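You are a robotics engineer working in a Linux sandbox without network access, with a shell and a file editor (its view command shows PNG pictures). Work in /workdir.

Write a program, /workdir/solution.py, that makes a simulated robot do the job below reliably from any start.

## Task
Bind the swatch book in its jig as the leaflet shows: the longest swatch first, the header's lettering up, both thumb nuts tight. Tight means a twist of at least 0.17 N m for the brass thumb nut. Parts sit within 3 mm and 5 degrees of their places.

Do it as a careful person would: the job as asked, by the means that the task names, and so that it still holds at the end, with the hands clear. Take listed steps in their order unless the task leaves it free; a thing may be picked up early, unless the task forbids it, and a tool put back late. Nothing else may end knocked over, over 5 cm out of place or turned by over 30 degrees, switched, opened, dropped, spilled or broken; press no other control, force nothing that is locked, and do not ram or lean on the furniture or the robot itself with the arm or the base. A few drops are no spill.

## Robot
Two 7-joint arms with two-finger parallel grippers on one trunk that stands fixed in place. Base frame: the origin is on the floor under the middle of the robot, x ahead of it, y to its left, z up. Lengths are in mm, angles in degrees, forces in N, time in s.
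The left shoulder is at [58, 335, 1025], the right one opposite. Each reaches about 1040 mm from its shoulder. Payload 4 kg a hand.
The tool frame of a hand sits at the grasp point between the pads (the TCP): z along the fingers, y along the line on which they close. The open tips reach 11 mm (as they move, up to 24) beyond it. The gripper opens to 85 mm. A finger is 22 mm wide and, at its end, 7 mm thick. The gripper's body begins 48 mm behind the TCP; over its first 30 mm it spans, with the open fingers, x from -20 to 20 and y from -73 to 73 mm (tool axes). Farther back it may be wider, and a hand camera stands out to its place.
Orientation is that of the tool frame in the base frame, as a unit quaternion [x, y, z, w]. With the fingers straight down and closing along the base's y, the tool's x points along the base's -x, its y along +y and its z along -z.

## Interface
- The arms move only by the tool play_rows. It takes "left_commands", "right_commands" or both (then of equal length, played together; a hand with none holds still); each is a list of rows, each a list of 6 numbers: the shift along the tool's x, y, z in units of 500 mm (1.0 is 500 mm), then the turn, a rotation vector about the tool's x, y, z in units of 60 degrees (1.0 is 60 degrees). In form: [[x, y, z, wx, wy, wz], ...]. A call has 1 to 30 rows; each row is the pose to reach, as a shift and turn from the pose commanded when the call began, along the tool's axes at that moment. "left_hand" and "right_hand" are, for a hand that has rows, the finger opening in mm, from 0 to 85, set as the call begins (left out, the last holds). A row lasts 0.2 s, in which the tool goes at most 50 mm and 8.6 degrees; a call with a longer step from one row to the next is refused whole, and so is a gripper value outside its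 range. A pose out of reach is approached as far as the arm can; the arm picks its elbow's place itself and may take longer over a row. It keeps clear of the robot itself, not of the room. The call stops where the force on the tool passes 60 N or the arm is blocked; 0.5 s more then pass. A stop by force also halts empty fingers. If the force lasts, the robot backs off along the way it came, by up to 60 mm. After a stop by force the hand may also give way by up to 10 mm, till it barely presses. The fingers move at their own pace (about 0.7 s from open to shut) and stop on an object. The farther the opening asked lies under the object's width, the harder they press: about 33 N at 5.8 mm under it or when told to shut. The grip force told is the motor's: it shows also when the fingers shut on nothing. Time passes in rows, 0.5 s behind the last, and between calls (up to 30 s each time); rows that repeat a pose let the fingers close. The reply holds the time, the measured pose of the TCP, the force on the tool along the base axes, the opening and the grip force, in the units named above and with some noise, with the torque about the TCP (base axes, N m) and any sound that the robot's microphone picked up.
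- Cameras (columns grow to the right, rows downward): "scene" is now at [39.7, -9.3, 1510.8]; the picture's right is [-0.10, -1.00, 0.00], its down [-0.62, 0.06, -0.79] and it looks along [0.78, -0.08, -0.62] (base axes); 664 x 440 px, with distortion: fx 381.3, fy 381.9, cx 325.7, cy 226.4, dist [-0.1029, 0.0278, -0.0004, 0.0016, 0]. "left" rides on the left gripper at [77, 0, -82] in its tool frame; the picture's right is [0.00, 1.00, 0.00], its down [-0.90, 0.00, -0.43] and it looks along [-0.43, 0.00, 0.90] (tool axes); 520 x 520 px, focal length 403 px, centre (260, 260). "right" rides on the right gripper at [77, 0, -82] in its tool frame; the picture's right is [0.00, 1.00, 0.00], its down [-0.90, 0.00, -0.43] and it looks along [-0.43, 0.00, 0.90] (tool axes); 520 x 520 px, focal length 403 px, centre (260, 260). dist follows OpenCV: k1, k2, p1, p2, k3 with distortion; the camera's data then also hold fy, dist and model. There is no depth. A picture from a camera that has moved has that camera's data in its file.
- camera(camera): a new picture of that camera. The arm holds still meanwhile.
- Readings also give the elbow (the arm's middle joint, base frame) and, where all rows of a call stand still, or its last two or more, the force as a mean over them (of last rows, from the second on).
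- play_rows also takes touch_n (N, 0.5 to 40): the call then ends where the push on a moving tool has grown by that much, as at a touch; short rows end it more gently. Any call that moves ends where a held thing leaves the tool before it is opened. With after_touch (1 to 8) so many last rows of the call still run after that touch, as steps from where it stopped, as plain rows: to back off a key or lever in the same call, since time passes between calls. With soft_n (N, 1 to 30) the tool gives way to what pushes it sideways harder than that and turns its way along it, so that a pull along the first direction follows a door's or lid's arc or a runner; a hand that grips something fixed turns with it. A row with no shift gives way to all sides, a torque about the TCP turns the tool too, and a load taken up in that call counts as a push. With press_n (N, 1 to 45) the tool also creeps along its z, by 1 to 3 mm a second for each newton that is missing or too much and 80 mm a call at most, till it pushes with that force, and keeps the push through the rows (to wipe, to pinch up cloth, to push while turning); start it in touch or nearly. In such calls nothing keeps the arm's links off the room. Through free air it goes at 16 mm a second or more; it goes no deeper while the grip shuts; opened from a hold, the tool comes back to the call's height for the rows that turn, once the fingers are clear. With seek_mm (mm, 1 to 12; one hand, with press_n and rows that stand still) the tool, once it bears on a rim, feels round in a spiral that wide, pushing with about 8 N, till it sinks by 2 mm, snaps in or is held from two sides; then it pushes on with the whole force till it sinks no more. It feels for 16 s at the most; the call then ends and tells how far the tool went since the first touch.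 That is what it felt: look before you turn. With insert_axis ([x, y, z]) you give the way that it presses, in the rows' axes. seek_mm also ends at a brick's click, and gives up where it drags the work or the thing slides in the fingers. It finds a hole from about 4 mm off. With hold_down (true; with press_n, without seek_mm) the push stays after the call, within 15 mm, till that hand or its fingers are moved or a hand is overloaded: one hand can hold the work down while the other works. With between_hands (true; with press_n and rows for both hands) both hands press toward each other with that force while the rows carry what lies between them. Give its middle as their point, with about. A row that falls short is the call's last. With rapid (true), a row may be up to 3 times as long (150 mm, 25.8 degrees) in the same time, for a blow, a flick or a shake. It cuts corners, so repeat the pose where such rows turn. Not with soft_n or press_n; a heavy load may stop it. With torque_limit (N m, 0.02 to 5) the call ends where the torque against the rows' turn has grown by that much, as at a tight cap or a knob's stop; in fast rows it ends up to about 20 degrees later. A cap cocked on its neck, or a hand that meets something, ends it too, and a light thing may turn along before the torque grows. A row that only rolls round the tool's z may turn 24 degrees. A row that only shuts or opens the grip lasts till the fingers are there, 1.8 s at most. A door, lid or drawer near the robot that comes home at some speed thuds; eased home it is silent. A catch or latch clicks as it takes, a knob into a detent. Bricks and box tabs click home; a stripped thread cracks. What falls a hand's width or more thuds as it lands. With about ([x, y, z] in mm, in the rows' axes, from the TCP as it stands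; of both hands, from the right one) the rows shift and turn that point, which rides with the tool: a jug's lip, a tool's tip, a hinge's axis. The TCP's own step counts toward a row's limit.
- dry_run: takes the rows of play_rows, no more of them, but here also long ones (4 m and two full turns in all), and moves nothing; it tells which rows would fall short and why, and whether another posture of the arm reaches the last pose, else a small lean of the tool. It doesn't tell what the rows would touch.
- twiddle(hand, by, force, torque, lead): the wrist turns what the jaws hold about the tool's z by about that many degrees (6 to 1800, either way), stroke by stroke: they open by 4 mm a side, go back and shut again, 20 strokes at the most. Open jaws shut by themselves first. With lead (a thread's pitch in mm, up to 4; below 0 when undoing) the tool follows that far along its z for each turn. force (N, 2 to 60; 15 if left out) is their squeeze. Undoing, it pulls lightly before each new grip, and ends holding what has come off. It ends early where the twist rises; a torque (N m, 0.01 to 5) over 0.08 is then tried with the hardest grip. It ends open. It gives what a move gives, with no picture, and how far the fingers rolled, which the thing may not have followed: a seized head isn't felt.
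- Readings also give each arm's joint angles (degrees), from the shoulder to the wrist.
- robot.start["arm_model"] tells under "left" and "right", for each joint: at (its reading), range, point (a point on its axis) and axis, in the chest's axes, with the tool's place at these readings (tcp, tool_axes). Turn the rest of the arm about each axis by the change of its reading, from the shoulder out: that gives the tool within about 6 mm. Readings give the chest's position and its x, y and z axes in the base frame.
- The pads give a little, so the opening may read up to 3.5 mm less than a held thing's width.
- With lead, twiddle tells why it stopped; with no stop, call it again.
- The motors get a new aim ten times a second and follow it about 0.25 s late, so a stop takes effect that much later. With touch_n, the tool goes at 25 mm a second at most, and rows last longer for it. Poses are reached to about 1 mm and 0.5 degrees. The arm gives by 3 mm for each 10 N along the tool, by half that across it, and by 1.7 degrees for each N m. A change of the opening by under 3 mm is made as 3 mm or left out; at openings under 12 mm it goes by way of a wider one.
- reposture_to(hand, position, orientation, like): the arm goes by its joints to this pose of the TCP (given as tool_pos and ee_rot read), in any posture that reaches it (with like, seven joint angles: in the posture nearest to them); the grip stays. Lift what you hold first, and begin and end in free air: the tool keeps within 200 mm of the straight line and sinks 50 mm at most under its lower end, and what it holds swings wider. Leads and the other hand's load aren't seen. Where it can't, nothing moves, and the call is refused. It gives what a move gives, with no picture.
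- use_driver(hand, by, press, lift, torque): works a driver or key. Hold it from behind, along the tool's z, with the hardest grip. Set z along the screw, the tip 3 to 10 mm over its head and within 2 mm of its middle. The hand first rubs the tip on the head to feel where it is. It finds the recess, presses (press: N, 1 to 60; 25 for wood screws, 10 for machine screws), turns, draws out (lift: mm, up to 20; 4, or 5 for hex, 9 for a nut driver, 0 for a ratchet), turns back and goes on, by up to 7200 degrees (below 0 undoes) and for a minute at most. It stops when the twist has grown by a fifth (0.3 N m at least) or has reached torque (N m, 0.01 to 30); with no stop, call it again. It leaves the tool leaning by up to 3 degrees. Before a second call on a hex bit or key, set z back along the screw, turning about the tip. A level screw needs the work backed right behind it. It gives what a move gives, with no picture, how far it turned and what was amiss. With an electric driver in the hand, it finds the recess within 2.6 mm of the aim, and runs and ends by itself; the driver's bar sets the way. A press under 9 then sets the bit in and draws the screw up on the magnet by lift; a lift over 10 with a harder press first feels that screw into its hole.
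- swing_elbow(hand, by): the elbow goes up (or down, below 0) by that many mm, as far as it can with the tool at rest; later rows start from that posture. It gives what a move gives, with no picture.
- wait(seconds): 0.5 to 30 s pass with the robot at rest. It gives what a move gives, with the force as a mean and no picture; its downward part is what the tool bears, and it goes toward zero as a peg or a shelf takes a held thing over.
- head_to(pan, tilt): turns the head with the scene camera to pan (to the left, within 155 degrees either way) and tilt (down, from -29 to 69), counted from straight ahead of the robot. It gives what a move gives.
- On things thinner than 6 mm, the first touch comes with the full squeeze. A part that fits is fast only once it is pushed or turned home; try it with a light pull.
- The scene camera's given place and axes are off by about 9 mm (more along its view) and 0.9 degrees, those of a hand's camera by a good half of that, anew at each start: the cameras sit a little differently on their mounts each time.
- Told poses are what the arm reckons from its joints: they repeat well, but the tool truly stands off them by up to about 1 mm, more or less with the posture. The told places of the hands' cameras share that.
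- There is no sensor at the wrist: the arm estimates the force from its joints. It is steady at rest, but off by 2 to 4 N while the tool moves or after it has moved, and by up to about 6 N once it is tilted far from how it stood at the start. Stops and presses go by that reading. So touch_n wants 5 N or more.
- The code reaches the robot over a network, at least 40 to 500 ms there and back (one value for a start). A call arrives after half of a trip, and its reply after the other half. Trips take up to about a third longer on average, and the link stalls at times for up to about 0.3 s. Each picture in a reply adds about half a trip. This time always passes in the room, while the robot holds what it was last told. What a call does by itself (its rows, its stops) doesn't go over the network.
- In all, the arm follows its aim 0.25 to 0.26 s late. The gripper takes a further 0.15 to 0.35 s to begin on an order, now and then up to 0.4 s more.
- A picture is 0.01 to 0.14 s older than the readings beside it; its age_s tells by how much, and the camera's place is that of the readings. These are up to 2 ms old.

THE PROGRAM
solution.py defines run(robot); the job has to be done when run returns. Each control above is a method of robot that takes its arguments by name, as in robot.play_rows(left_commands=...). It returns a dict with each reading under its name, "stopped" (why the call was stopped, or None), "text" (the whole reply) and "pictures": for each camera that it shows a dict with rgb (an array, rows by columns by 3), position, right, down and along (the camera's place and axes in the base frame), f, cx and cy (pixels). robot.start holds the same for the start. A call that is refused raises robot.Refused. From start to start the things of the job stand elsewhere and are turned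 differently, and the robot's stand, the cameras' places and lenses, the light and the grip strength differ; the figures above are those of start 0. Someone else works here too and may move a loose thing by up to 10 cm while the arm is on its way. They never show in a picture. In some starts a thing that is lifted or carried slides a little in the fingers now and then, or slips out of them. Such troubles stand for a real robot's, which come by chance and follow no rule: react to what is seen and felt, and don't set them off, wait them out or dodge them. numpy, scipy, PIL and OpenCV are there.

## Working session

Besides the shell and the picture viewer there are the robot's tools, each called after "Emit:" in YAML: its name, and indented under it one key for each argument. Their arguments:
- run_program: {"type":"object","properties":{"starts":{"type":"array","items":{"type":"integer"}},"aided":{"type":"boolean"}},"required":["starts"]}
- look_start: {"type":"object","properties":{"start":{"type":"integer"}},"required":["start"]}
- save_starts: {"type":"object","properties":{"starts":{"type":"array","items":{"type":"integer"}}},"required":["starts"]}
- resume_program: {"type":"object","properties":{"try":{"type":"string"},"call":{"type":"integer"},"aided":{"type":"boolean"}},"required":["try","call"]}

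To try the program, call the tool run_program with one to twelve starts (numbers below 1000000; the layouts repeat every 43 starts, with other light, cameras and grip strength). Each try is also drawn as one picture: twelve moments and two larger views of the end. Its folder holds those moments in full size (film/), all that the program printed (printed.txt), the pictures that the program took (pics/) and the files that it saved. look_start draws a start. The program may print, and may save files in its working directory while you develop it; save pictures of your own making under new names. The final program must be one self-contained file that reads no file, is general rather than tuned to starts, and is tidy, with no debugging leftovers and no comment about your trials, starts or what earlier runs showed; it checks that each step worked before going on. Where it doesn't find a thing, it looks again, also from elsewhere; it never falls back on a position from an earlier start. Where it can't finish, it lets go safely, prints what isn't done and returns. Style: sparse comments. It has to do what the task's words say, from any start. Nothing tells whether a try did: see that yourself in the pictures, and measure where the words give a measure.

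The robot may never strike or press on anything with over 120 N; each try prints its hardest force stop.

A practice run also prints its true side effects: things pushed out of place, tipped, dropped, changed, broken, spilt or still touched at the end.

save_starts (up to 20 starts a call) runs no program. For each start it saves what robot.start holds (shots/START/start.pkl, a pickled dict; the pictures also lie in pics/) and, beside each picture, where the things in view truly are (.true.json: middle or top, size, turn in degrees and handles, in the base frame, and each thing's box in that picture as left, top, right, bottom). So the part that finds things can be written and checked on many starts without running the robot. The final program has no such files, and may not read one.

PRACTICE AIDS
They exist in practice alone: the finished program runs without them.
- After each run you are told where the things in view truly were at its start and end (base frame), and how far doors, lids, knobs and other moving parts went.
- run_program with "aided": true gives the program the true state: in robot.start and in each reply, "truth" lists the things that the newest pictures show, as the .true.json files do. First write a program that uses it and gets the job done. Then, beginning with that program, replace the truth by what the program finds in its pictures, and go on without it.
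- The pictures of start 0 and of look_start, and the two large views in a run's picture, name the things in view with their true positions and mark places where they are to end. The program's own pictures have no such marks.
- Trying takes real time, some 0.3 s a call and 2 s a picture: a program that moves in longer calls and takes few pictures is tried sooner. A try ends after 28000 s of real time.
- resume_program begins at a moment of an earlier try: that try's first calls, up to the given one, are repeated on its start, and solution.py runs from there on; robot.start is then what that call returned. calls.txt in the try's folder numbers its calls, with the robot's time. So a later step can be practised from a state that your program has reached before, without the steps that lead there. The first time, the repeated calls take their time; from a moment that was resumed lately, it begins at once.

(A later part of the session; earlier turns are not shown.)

View /workdir/runs/010_start4/film.png

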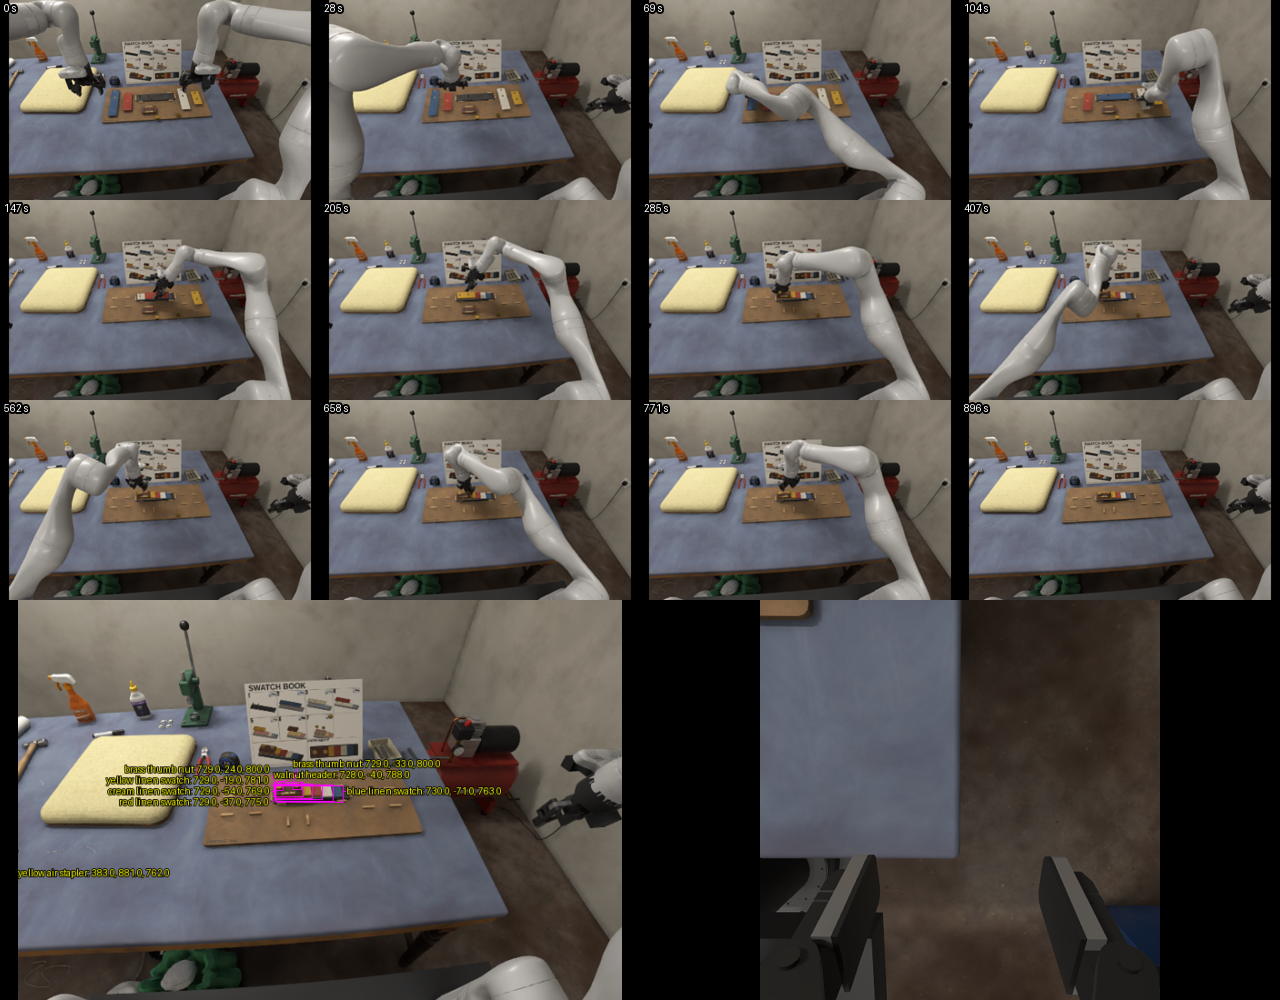

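```bash
cd /workdir && ls && wc -l src/*.py && cat src/a_geom.py src/b_vision.py
```

```text
__pycache__
dev
pics
runs
shots
solution.py
src
start0
   72 src/a_geom.py
  253 src/b_vision.py
  161 src/c_find.py
  198 src/d_arm.py
  206 src/e_job.py
  147 src/f_plates.py
  220 src/g_nuts.py
   33 src/h_run.py
 1290 total
"""Binds the swatch book: four swatches by length, the header, then two thumb nuts."""
import copy
import functools
import itertools

import cv2
import numpy as np
from scipy.spatial.transform import Rotation as Rot

# The parts, in mm. A plate's frame lies on its top face midway between the holes, x toward the bound end.
UP = np.array([0.0, 0.0, 1.0])


class Trouble(Exception):
    pass


# ---------------------------------------------------------------- geometry

def frame(p=(0, 0, 0), R=np.eye(3)):
    T = np.eye(4)
    T[:3, :3], T[:3, 3] = R, p
    return T


def level(p, yaw=0.0):
    return frame(p, Rot.from_euler('z', yaw, degrees=True).as_matrix())


def nudge(d):
    return frame(d[:3], Rot.from_rotvec(d[3:], degrees=True).as_matrix())


def apply(T, P):
    return np.asarray(P, float) @ T[:3, :3].T + T[:3, 3]


def inv(T):
    return np.linalg.inv(T)


def unit(v):
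    return v / np.maximum(np.linalg.norm(v, axis=-1, keepdims=True), 1e-9)


def bearing(v):
    return np.degrees(np.arctan2(v[1], v[0]))


def toward(yaw):
    return np.array([np.cos(np.radians(yaw)), np.sin(np.radians(yaw)), 0.0])


def wrap(a):
    return (a + 180) % 360 - 180


def tilt(T):
    return np.degrees(np.arccos(np.clip(T[2, 2], -1, 1)))


def levelled(T):
    return level(T[:3, 3], bearing(T[:3, 0]))


def raised(T, by):
    return frame(by * UP) @ T


def gap(a, b):
    return float(np.linalg.norm(np.subtract(a[:2], b[:2])))


def grid(*axes):
    return np.array(list(itertools.product(*axes)), float)


def span(half, step):
    return np.arange(-half, half + 1e-6, step)


# ---------------------------------------------------------------- models: edge samples, as rows of point and tangent

def segment(a, b, pitch=3.0):
    a, b = np.array(a, float), np.array(b, float)
    n = max(2, int(np.linalg.norm(b - a) / pitch))
    P = a + (b - a) * ((np.arange(n) + 0.5) / n)[:, None]
    return np.hstack([P, np.tile(unit(b - a), (n, 1))])


def outward(E):
    return np.cross(E[:, 3:], UP)


def facing(E, eye):
    return np.sum((eye - E[:, :3]) * outward(E), 1)


def circle(centre, r, n):
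    a = np.arange(n) * 2 * np.pi / n
    out = np.stack([np.cos(a), np.sin(a), 0 * a], 1)
    return np.hstack([centre + r * out, np.cross(UP, out)])


def flanks(centre, r, z0, z1, eye, pitch):
    """The two outlines of an upright cylinder."""
    d = (eye - centre) * [1, 1, 0]
    if np.linalg.norm(d) < 2 * r + 5:
        return np.zeros((0, 6))
    side = r * unit(np.cross(UP, d))
    return np.vstack([segment(centre + s * side + z0 * UP, centre + s * side + z1 * UP, pitch) for s in (1, -1)])


class Plate:
    def __init__(self, name, length, width, thick, head, bevel=0.0, eyelets=False):
        self.name, self.length, self.width, self.thick = name, length, width, thick
        self.head, self.tail, self.eyelets = head, head - length, eyelets
        h, t, w, r = head - bevel, self.tail + bevel, width / 2 - bevel, 5
        pitch = max(2.0, length / 100)
        self.sides = [segment([h, r - w, 0], [h, w - r, 0], pitch), segment([h - r, w, 0], [t + r, w, 0], 1.5 * pitch),
                      segment([t, w - r, 0], [t, r - w, 0], pitch), segment([t + r, -w, 0], [h - r, -w, 0], 1.5 * pitch)]
        self.rim = np.vstack(self.sides)

    def outline(self, eye):
        """The top face's edges, without those that a side face shows next to."""
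        return self.rim[facing(self.rim, eye) < 0.05 * eye[2]]

    def holes(self, eye):
        E = np.vstack([circle(c, 3.5, 32) for c in HOLES])
        return np.vstack([E[facing(E, eye) > 0]] + [circle(c, 5.7, 32) for c in HOLES]) if self.eyelets else E

    def edges(self, eye):
        return np.vstack([self.outline(eye), self.holes(eye)])

    def box(self, T, below=0.0):
        depth = self.thick + below
        return T @ frame([self.head - self.length / 2, 0, -depth / 2]), np.array([self.length, self.width, depth]) / 2


HOLES = np.array([[28.5, 0, 0], [-28.5, 0, 0]])
SWATCHES = [Plate(f'{n} mm swatch', n, 54, 6, 45.5, eyelets=True) for n in (225, 190, 155, 120)]
HEADER = Plate('header', 91, 54, 9, 45.5, bevel=0.35)
PLATES = SWATCHES + [HEADER]
BACK = Plate('back', 256, 62, 8, 50.5, bevel=0.3)
BOARD = Plate('jig', 680, 300, 12, 340)
POST_HEIGHT = 44.0


def post_edges(eye, base, posts=HOLES):
    """The posts, from a height over the back upward."""
    E = []
    for c in posts:
        shoulder = circle(c + (POST_HEIGHT - 1) * UP, 3, 16)
        E += [circle(c + POST_HEIGHT * UP, 2, 12), shoulder[facing(shoulder, eye) < 0.5 * eye[2]],
              flanks(c, 3, max(base + 1, POST_HEIGHT - 20), POST_HEIGHT - 1, eye, 1.0)]
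    return np.vstack(E)


def nut_edges(eye):
    """A nut's frame lies in the middle of its knurled disc; the collar points down."""
    rings = [(12.2, 4.8, 48), (12.2, -4.8, 32), (3.35, 5, 24), (3.35, -9, 16), (6.8, -8.8, 24)]
    E = np.vstack([circle(z * UP, r, n) for r, z, n in rings]
                  + [flanks(0 * UP, 12.5, -4, 4, eye, 1.2), flanks(0 * UP, 7, -8.5, -5.5, eye, 1.0)])
    Q = E[:, None, :3] + unit(eye - E[:, :3])[:, None] * np.arange(1, 26, 1.5)[:, None]
    r, z = np.hypot(Q[..., 0], Q[..., 1]), Q[..., 2]
    return E[~np.any((r < 11.8) & (abs(z) < 4.6) | (r < 6.5) & (z < 0) & (z > -8.6), 1)]


def tip_reach(width):
    """How far the finger tips stand beyond the TCP."""
    return np.sqrt(57.5 ** 2 - (width / 2 - 5.5) ** 2) - 33


def finger_edges(width):
    z, E = tip_reach(width), []
    for s in (1, -1):
        y = s * width * 0.502
        E += [segment([x, y + s * out, z - 35.5], [x, y + s * out, z - 6], 1.5) for x, out in ((11, 6.6), (11, 1.45), (-11, 0))]
        E += [segment([-6, y, z], [6, y, z], 1.0), segment([11, y + 2 * s, z - 37.6], [11, y + 6 * s, z - 37.6], 1.0)]
    return np.vstack(E)


def finger_hulls(width):
    z, y = tip_reach(width), width / 2
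    pad = np.vstack([grid((-11, 11), (y, y + 7), (z, z - 38)), grid((-8, 8), (y + 13,), (z - 10, z - 38))])
    links = np.vstack([grid((-14, 14), (y + 1, y + 22), (z - 36,)), grid((-20, 20), (10, 73), (-30, -48))])
    return [hull * [1, s, 1] for hull in (pad, links) for s in (1, -1)]


# ---------------------------------------------------------------- pictures

class View:
    def __init__(self, pic):
        self.rgb = pic['rgb'].astype(np.float32)
        self.tone = cv2.GaussianBlur((self.rgb / 100) ** 1.6, (0, 0), 0.7)
        self.log = np.log(cv2.GaussianBlur(self.rgb, (0, 0), 1.0) + 8)
        self.cam = frame(pic['position'], np.array([pic['right'], pic['down'], pic['along']]).T)
        self.f = np.array([pic['f'], pic.get('fy', pic['f'])])
        self.c = np.array([pic['cx'], pic['cy']]) - 0.5
        self.dist = pic.get('dist')
        self.free = np.zeros(self.rgb.shape[:2], np.uint8)
        self.free[4:-4, 4:-4] = 1

    def project(self, P):
        Q = (P - self.cam[:3, 3]) @ self.cam[:3, :3]
        q = Q[..., :2] / np.maximum(Q[..., 2:], 1e-3)
        if self.dist is not None:
            r2 = np.minimum(np.sum(q * q, -1, keepdims=True), 2)
            q = q * (1 + self.dist[0] * r2 + self.dist[1] * r2 * r2)
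        return np.clip(q * self.f + self.c, -1e4, 1e4)

    def on_plane(self, uv, z):
        q = (np.asarray(uv, float) - self.c) / self.f
        ray = np.concatenate([q, np.ones_like(q[..., :1])], -1) @ self.cam[:3, :3].T
        return self.cam[:3, 3] + ray * (z - self.cam[2, 3]) / ray[..., 2:]

    def eye(self, T):
        return apply(inv(T), self.cam[:3, 3])

    def sample(self, img, uv):
        flat = uv.reshape(len(uv), -1, 2).astype(np.float32)
        return cv2.remap(img, flat, None, cv2.INTER_LINEAR).reshape(uv.shape[:-1] + img.shape[2:])

    def colour(self, P):
        return self.sample(self.log, self.project(P))

    def sees(self, P):
        return self.sample(self.free, self.project(P)) > 0 if len(P) else np.zeros(0, bool)

    def stencil(self, hulls, margin=0):
        mask = np.zeros_like(self.free)
        for P in hulls:
            ring = cv2.convexHull(np.round(self.project(P)).astype(np.int32))
            cv2.fillConvexPoly(mask, ring, 1)
            if margin:
                cv2.polylines(mask, [ring], True, 1, 2 * margin)
        return mask > 0

    def without(self, hulls, margin=3):
        """This view, blind to what these bodies hide."""
        v = copy.copy(self)
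        v.free = self.free * ~self.stencil(hulls, margin)
        return v

    def normals(self, T, E):
        uv = self.project(apply(T, E[:, :3]))
        t = unit(self.project(apply(T, E[:, :3] + 0.1 * E[:, 3:])) - uv)
        return uv, t, t[:, ::-1] * [1, -1]

    def seek(self, T, E, reach):
        """For each edge sample: its place and normal in the picture, and the offset and strength of the edge there."""
        uv, t, n = self.normals(T, E)
        s = np.arange(-reach - 1, reach + 1.1, 0.5)
        line = uv[:, None] + s[:, None] * n[:, None]
        tone = sum(self.sample(self.tone, line + k * t[:, None]) for k in (-1, 0, 1)) / 3
        g = np.linalg.norm(tone[:, 2:] - tone[:, :-2], axis=2)
        peak = (g[:, 1:-1] >= g[:, :-2]) & (g[:, 1:-1] >= g[:, 2:])
        strength = peak * g[:, 1:-1] / (1.6 * tone[:, 2:-2].mean(2) + 0.3)
        s = s[2:-2]
        k = np.argmax(np.sqrt(strength) * np.exp(-0.5 * (s / reach) ** 2), 1)
        i = np.arange(len(k))
        a, b, c = g[i, k], g[i, k + 1], g[i, k + 2]
        return uv, n, s[k] + 0.25 * np.clip((c - a) / np.maximum(2 * b - a - c, 1e-6), -1, 1), strength[i, k]

    def match(self, T, E, shifts, blur=1.0):
        """How well the edges meet the picture's, for each of many shifts of the model."""
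        if not len(E):
            return np.zeros(len(shifts))
        n = 1.5 * blur * self.normals(T, E)[2]
        log = cv2.GaussianBlur(self.log, (0, 0), blur)
        uv = self.project(apply(T, E[:, :3]) + shifts[:, None])
        step = np.linalg.norm(self.sample(log, uv + n) - self.sample(log, uv - n), axis=2)
        return np.sum(step / (step + 0.3) * self.sample(self.free, uv), 1)


def support(views, edges, T, within=1.2):
    """The share of a model's edges in view that the pictures bear out."""
    hits = []
    for v in views:
        E = edges(v.eye(T))
        E = E[v.sees(apply(T, E[:, :3]))]
        if len(E):
            _, _, off, strength = v.seek(T, E, within + 1)
            hits += list((abs(off) < within) & (strength > 0.035))
    return float(np.mean(hits)) if len(hits) >= 10 else 0.0


def snap(views, edges, T, shifts, blur=1.0):
    score = sum(v.match(T, edges(v.eye(T)), shifts, blur) for v in views)
    return frame(shifts[np.argmax(score)]) @ T


def fit(terms, T, sigma, reaches=(8, 4, 2.5, 2)):
    """Moves the pose T, by about sigma (mm, degrees), till the edges of each (view, edges) lie on the picture's."""
    sigma = np.array(sigma, float)
    x = np.zeros(6)
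    for reach in reaches:
        now, found = T @ nudge(x), []
        for v, edges in terms:
            E = edges(v.eye(now))
            E = E[v.sees(apply(now, E[:, :3]))]
            if len(E):
                uv, n, off, strength = v.seek(now, E, reach)
                found.append((v, E[:, :3], n, np.sum(uv * n, 1) + off, np.clip(strength / 0.1, 0, 1) ** 2))
        if not found:
            break

        def misfit(x):
            now = T @ nudge(x)
            return np.concatenate([np.sum(v.project(apply(now, P)) * n, 1) - d for v, P, n, d, _ in found])

        weight = np.concatenate([f[-1] for f in found])
        r = misfit(x)
        J = np.stack([(misfit(x + 0.01 * e) - r) / 0.01 for e in np.eye(6)], 1)
        step = np.zeros(6)
        for width in (1.0, 0.6, 0.4, 0.3, 0.25, 0.25):
            w = weight / (1 + ((r + J @ step) / (width * reach)) ** 2) ** 2
            step = -np.linalg.solve(J.T * w @ J + np.diag(sigma ** -2.0), J.T * w @ r + x / sigma ** 2)
        x = x + step
    return T @ nudge(x)


def each(views, edges):
    return [(v, edges) for v in views]
```

```bash
cd /workdir && cat src/c_find.py src/d_arm.py
```

```text
# ---------------------------------------------------------------- finding things

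def find_camera(shots, told):
    """The camera's true pose in the tool frame, from pictures of the fingers; shots are (view, opening)."""
    terms = []
    for v, width in shots:
        v.cam = np.eye(4)
        terms.append((v, lambda eye, E=finger_edges(width): E))
    T = inv(told)
    shifts = grid(span(20, 2), span(20, 2), span(28, 2))
    score = sum(v.match(T, edges(None)[::3], shifts, 2.5) for v, edges in terms)
    tries = [fit(terms, frame(s) @ T, [5, 5, 5, 0.7, 0.7, 0.7], (8, 6, 4, 3, 2, 2)) for s in shifts[np.argsort(-score)[:4]]]
    quality = [np.mean([support([v], edges, T, 0.9) for v, edges in terms]) for T in tries]
    return inv(tries[np.argmax(quality)]) if max(quality) > 0.8 else None


def find_board(views, T, shifts, turns, band):
    """The jig is a warm rectangle on a cool bench. Gives its pose and the contrast round it."""
    E = BOARD.rim[::5]
    best = (0.0, T)
    for turn in turns:
        now = T @ level((0, 0, 0), turn)
        inner, outer = (apply(now, E[:, :3] + s * band * outward(E)) + shifts[:, None] for s in (-1, 1))
        total, count = 0, 0.2 * len(E)
        for v in views:
            step = v.colour(inner) - v.colour(outer)
            seen = v.sees(inner) & v.sees(outer)
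            total = total + np.sum(np.clip(step[..., 0] - step[..., 2], -0.1, 0.4) / 0.4 * seen, 1)
            count = count + seen.sum(1)
        score = total / count
        if score.max() > best[0]:
            best = (score.max(), frame(shifts[score > score.max() - 0.01].mean(0)) @ now)
    return best[1], best[0]


def find_back(views, board):
    """The back lies lengthwise in the middle of the jig; the posts tell which is its bound end."""
    mid = snap(views, lambda eye: BACK.rim, board @ frame([BACK.length / 2 - BACK.head, 0, BACK.thick]),
               grid(span(70, 1.5), span(70, 1.5), [0]), 1.5)
    T = fit(each(views, BACK.outline), mid, [3, 3, 0.3, 0.01, 0.01, 2], (6, 4, 2.5, 2))
    ends = [T, T @ level([BACK.head + BACK.tail, 0, 0], 180)]
    T = max(ends, key=lambda T: sum(v.match(T, post_edges(v.eye(T), 0), np.zeros((1, 3)))[0] for v in views))
    return T if support(views, BACK.outline, T, 2.0) > 0.5 else None


def dark_spots(v, z):
    """Pixels that look like a hole in something about z high."""
    r = 3.5 * v.f[0] / np.linalg.norm(v.on_plane(v.c, z) - v.cam[:3, 3])
    grey = v.log.mean(2)
    core = cv2.GaussianBlur(grey, (0, 0), 0.45 * r)
    ring = cv2.GaussianBlur(grey, (0, 0), 0.35 * r)
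    around = [cv2.warpAffine(ring, np.c_[np.eye(2), 2.1 * r * toward(a)[:2]], grey.shape[::-1], borderMode=cv2.BORDER_REPLICATE)
              for a in range(0, 360, 30)]
    depth = (np.sort(around, 0)[1] - core) * v.free
    rows, cols = np.nonzero((depth > 0.2) & (depth >= cv2.dilate(depth, np.ones((2 * int(2 * r) + 1,) * 2))))
    return np.stack([cols, rows], 1)[np.argsort(-depth[rows, cols])[:25]].astype(float)


def contrast(views, T, E):
    """The step in colour across a straight piece of outline, in the view that shows it best."""
    best = 0.0
    for v in views:
        inner, outer = (apply(T, E[:, :3] + s * outward(E)) for s in (-2.0, 3.0))
        seen = v.sees(inner) & v.sees(outer)
        if seen.sum() >= 0.3 * len(E):
            best = max(best, np.linalg.norm(np.median((v.colour(inner) - v.colour(outer))[seen], 0)))
    return best


def plate_score(views, plate, T):
    """High only where both ends, and both sides up to the tail, show."""
    head, left, tail, right = plate.sides
    pieces = head, tail, left[-12:], right[:12], left[:12], right[-12:]
    return min(contrast(views, T, E) for E in pieces)


def refit_plate(views, plate, T):
    """The pose of a plate that is roughly known: lying level, unless a tilt fits clearly better."""
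    free = fit(each(views, plate.edges), T, [3, 3, 3, 3, 3, 2], (8, 5, 3, 2, 1.5))
    flat = fit(each(views, plate.edges), levelled(free), [2, 2, 3, 0.02, 0.02, 1], (5, 3, 2, 1.5))
    return free if support(views, plate.edges, free) > support(views, plate.edges, flat) + 0.12 else flat


def find_plates(views, board, wanted):
    """Pairs of holes give the candidates; the outline tells which plate it is."""
    z = board[2, 3] + 12
    found = {}
    for v in views:
        for pair in itertools.combinations(dark_spots(v, z), 2):
            a, b = v.on_plane(pair, z)
            top = v.cam[2, 3] - (v.cam[2, 3] - z) * 57 / max(gap(a, b), 1)
            if not z - 32 < top < z + 60:
                continue
            a, b = v.on_plane(pair, top)
            T = fit([(v, HEADER.holes)], level((a + b) / 2, bearing(a - b)), [2, 2, 3, 0.1, 0.1, 2], (3, 2))
            for now in (T, T @ level((0, 0, 0), 180)):
                if min(contrast([v], now, E) for E in (HEADER.sides[1], HEADER.sides[3])) < 0.04:
                    break
                now = fit([(v, lambda eye: np.vstack([HEADER.sides[i] for i in (0, 1, 3)] + [HEADER.holes(eye)]))],
                          now, [2, 2, 5, 0.1, 1, 2], (4, 3, 2))
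                for plate in wanted:
                    pose = fit([(v, plate.edges)], now, [1, 1, 3, 2, 4, 1], (5, 3, 2))
                    quality = support([v], plate.edges, pose)
                    score = min(plate_score(views, plate, pose), 0.3) * quality
                    if quality > 0.55 and score > max(0.035, found.get(plate, (0,))[0]):
                        found[plate] = score, pose
    return {plate: refit_plate(views, plate, T) for plate, (_, T) in found.items()}


def brass_mask(v, ground):
    """Brass is yellower than the board, whose colour in this camera is ground; a glare is nearly white."""
    d = v.log - ground
    yellow = (d[..., 1] - d[..., 2] > 0.24) & (abs(d[..., 0] - d[..., 1]) < 0.25)
    glare = (v.rgb[..., :2].min(2) > 225) & (v.rgb[..., 0] >= v.rgb[..., 2])
    return ((yellow | glare) & (v.free > 0)).astype(np.uint8)


def find_brass(v, ground, z):
    """Places of nut-sized patches of brass."""
    scale = v.f[0] / np.linalg.norm(v.on_plane(v.c, z) - v.cam[:3, 3])
    disc = cv2.getStructuringElement(cv2.MORPH_ELLIPSE, (2 * int(2.5 * scale) + 1,) * 2)
    mask = cv2.morphologyEx(cv2.morphologyEx(brass_mask(v, ground), cv2.MORPH_CLOSE, disc), cv2.MORPH_OPEN, disc)
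    places = []
    for contour in cv2.findContours(mask, cv2.RETR_EXTERNAL, cv2.CHAIN_APPROX_NONE)[0]:
        P = v.on_plane(contour[:, 0], z)[:, :2].astype(np.float32)
        centre, size, _ = cv2.minAreaRect(P)
        if 16 < max(size) < 42 and 150 < cv2.contourArea(P) < 950:
            places.append(np.array([*centre, z]))
    return places


def nut_hulls(T):
    return [apply(T, np.vstack([circle(z * UP, r, 20)[:, :3] for z in ends])) for r, ends in ((12.4, (-4.8, 4.8)), (7, (-9, -5)))]


def nut_score(views, grounds, T):
    """How well a nut in this pose explains the brass and the edges in the pictures."""
    overlaps = []
    for v, ground in zip(views, grounds):
        hulls = nut_hulls(T)
        model, near = (v.stencil(hulls, m) & (v.free > 0) for m in (0, 12))
        bore = v.stencil([apply(T, circle(z * UP, 3.6, 12)[:, :3]) for z in (5, -9) if z * v.eye(T)[2] > z * z])
        brass = (brass_mask(v, ground) > 0) & near
        overlaps.append(np.sum(brass & model & ~bore) / max(np.sum((brass | model) & ~bore), 1))
    return np.mean(overlaps) * support(views, nut_edges, T)


def find_nut(views, grounds, place):
    """The pose of the nut near this place, however it lies, and its score."""
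    leans = [(0, 0), (180, 0)] + [(35, a) for a in range(0, 360, 60)] + [(90, a) for a in range(0, 360, 45)]
    best = (0.0, None)
    for lean, way in leans:
        T = frame(place, Rot.from_euler('ZY', [way, lean], degrees=True).as_matrix())
        T = snap(views, lambda eye: nut_edges(eye)[::2], T, grid(span(3, 1.5), span(3, 1.5), span(6, 3)), 2.0)
        T = fit(each(views, nut_edges), T, [5, 5, 5, 20, 20, 0.01], (8, 6, 4, 3, 2))
        score = nut_score(views, grounds, T)
        if score > best[0]:
            best = (score, T)
    return best[1], best[0]


# ---------------------------------------------------------------- the arms

WRIST, REACH = 309.5, 728.0


def attitude(heading, pitch=0.0, roll=0.0):
    """The camera's side faces the heading; with a pitch above 0 the fingers point that way too."""
    return Rot.from_euler('ZXY', [heading, 180 + roll, pitch], degrees=True).as_matrix()


def angles(R, near):
    heading, roll, pitch = Rot.from_matrix(R * [1, -1, -1]).as_euler('ZXY', degrees=True)
    return np.array([near + wrap(heading - near), -pitch, roll])


def pinch(point, heading, pitch, width, depth):
    """The tool's pose with this point between the pads and their lowest corners so much deeper."""
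    lean = np.radians(abs(pitch))
    inset = depth / (np.sin(lean) + np.cos(lean))
    R = attitude(heading, pitch)
    across = (inset - 11) * np.clip(pitch / 10, -1, 1)
    deep = (depth - (11 - abs(across)) * np.sin(lean)) / np.cos(lean)
    return frame(point - R @ [across, 0, tip_reach(width) - deep], R)


@functools.lru_cache(maxsize=None)
def hand_points(width):
    z, y = tip_reach(width), width / 2
    half = np.vstack([grid(span(11, 5.5), (y, y + 7), z - np.array([0, 5, 10, 18, 28, 38])),
                      grid((-8, 8), (y + 13,), (z - 12, z - 25)), grid((-14, 14), (y + 22,), (z - 38,)),
                      grid((-20, 20), (50, 73), (-35, -48, -78)), grid((-20, 0, 20), (0, 12, 25), (-48,)),
                      grid((-45, 45), (0, 30), (-90, -140, -200)), grid((60, 97), (0, 25), (-65, -100))])
    return np.vstack([half, half * [1, -1, 1]])


def distance(P, T, half, corner=0.0):
    """From points to a box with rounded upright corners."""
    q = abs((P - T[:3, 3]) @ T[:3, :3]) - half
    side = q[:, :2] + corner
    d = np.stack([np.linalg.norm(np.maximum(side, 0), axis=1) + np.minimum(side.max(1), 0) - corner, q[:, 2]], 1)
    return np.min(np.linalg.norm(np.maximum(d, 0), axis=1) + np.minimum(d.max(1), 0))


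class Arm:
    def __init__(self, robot, side):
        self.robot, self.side, self.last = robot, side, robot.start
        self.sign = 1 if side == 'left' else -1
        self.shoulder = np.array(robot.start['chest position']) + [60, 330 * self.sign, 0]
        self.park = frame([370, 580 * self.sign, 1020], attitude(0, 15))
        self.eye = inv(self.tool) @ View(robot.start['pictures'][side]).cam
        self.held = None
        self.floor = 900.0
        self.ground = None
        self.resync()

    def read(self, name):
        return self.last[f'{self.side}_{name}']

    @property
    def tool(self):
        return frame(self.read('tool_pos'), Rot.from_quat(self.read('ee_rot')).as_matrix())

    @property
    def aim(self):
        return frame(self.state[:3], attitude(*self.state[3:]))

    def azimuth(self, p):
        return bearing(p - self.shoulder)

    def state_of(self, T):
        return np.r_[T[:3, 3], angles(T[:3, :3], self.azimuth(T[:3, 3]))]

    def resync(self):
        """Takes the measured pose for the commanded one; the last joint tells how far the hand is wound."""
        T = self.tool
        wound = self.azimuth(T[:3, 3]) - self.sign * self.read('joint angles')[6]
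        self.state = np.r_[T[:3, 3], angles(T[:3, :3], wound)]

    def stretch(self, T):
        return np.linalg.norm(T[:3, 3] - WRIST * T[:3, 2] - self.shoulder)

    def reaches(self, T, lift=60.0):
        wrist = T[:3, 3] - WRIST * T[:3, 2]
        wound = wrap(bearing(T[:3, 0] - T[:3, 2] * T[2, 0] / min(T[2, 2], -0.1)) - self.azimuth(wrist))
        return (max(self.stretch(T), self.stretch(raised(T, lift))) < REACH and abs(wound) < 150
                and gap(wrist, self.shoulder) > 200 and wrist[0] > 230)

    def line(self, a, b, step=45.0, turn=8.0):
        n = max(1, int(np.ceil(max(np.linalg.norm(b[:3] - a[:3]) / step, np.linalg.norm(b[3:] - a[3:]) / turn))))
        return [a + (b - a) * k / n for k in range(1, n + 1)]

    def within_reach(self, state):
        out = state[:3] - WRIST * attitude(*state[3:])[:, 2] - self.shoulder
        over = np.hypot(*out[:2]) - np.sqrt(max((REACH + 2) ** 2 - out[2] ** 2, 0))
        return state - np.r_[unit(out[:2]) * max(over, 0), 0, 0, 0, 0]

    def rows(self, states):
        back = inv(self.aim)
        steps = [back @ frame(s[:3], attitude(*s[3:])) for s in states]
        return {f'{self.side}_commands': [[*T[:3, 3] / 500, *Rot.from_matrix(T[:3, :3]).as_rotvec(degrees=True) / 60]
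                                          for T in steps]}

    def play(self, states, opening=None, free=True, **options):
        """Plays the rows; True if they ran to their end. Only a touch that was asked for may end them early."""
        if opening is not None:
            options[f'{self.side}_hand'] = float(opening)
        for i in range(0, len(states), 30):
            part = states[i:i + 30]
            self.last = self.robot.play_rows(**self.rows(part), **options)
            stopped = self.last['stopped'] or ('out of reach' in self.last['text'] and 'a pose was out of reach')
            if stopped:
                note('stop', self.side, [l for l in self.last['text'].split('\n') if 'stop' in l or 'reach' in l])  #D
                self.resync()
            else:
                self.state = part[-1]
                if free:
                    self.state = (self.state + np.r_[self.tool[:3, 3], angles(self.tool[:3, :3], self.state[3])]) / 2
            if self.held and self.read('width') < self.held - 4.5:
                self.held = None
                raise Trouble('it slipped out of the fingers')
            if stopped and 'touch_n' not in options:
                raise Trouble(stopped)
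            if stopped:
                return False
        return True

    def move(self, T, step=45.0, turn=8.0, **options):
        return self.play(self.line(self.state, self.state_of(T), step, turn), **options)

    def route(self, a, b):
        """Up to the safe height, across, and down."""
        stops = [s + np.r_[0, 0, max(self.floor - s[2], 0), 0, 0, 0] for s in (a, b)]
        return [a, *stops, b]

    def travel(self, T, opening=None):
        stops = self.route(self.state, self.state_of(T))
        states = [s for a, b in zip(stops, stops[1:]) if np.linalg.norm(b - a) > 0.01
                  for s in self.line(a, b, 38.0, 7.5) + [b]]
        self.play([self.within_reach(s) for s in states] or [self.state], opening)

    def could_visit(self, poses):
        states = [self.state]
        for T in poses:
            states += self.route(states[-1], self.state_of(T))[1:]
        dense = [self.within_reach(s) for a, b in zip(states, states[1:]) if np.linalg.norm(b - a) > 0.01
                 for s in self.line(a, b, 300.0, 45.0)]
        try:
            reply = self.robot.dry_run(**self.rows(dense[:30]))
        except self.robot.Refused:
            return True
        note('dry', reply['text'][:400])  #D
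        return 'short by' not in reply['text']

    def place_exactly(self, T):
        self.move(T, 15.0, 4.0)
        for _ in range(3):
            self.rest()
            if np.linalg.norm(self.tool[:3, 3] - T[:3, 3]) < 0.3:
                break
            self.move(T)

    def rest(self):
        self.last = self.robot.wait(seconds=0.5)

    def set_fingers(self, opening):
        self.play([self.state], opening, free=False)

    def picture(self):
        v = View(self.robot.camera(camera=self.side)['pictures'][self.side])
        v.cam, v.arm = self.tool @ self.eye, self
        return v.without([apply(self.tool, hull) for hull in finger_hulls(self.read('width'))])

    def calibrate(self):
        shots = []
        for opening in (25, 85):
            self.set_fingers(opening)
            self.rest()
            shots.append((View(self.robot.camera(camera=self.side)['pictures'][self.side]), self.read('width')))
        eye = find_camera(shots, self.eye)
        if eye is not None:
            self.eye = eye
        return eye is not None

    def viewpoint(self, target, far, heading=None, pitch=25):
        """A pose in reach from which the camera looks at the target, or None."""
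        straight = self.azimuth(target)
        heading = straight if heading is None else heading
        ray = unit(self.eye[:3, :3] @ [0, -0.08, 1])
        choices = itertools.product(range(pitch, 61, 5), (0, 0.25, 0.5, 0.75, 1))
        for lean, share in sorted(choices, key=lambda c: c[0] + 30 * c[1]):
            R = attitude(heading + share * wrap(straight - heading), lean)
            back = max(far, (self.floor + (R @ self.eye[:3, 3])[2] - target[2]) / -(R @ ray)[2])
            T = frame(target - R @ (ray * back + self.eye[:3, 3]), R)
            if self.reaches(T, 0):
                return T
        return None
```

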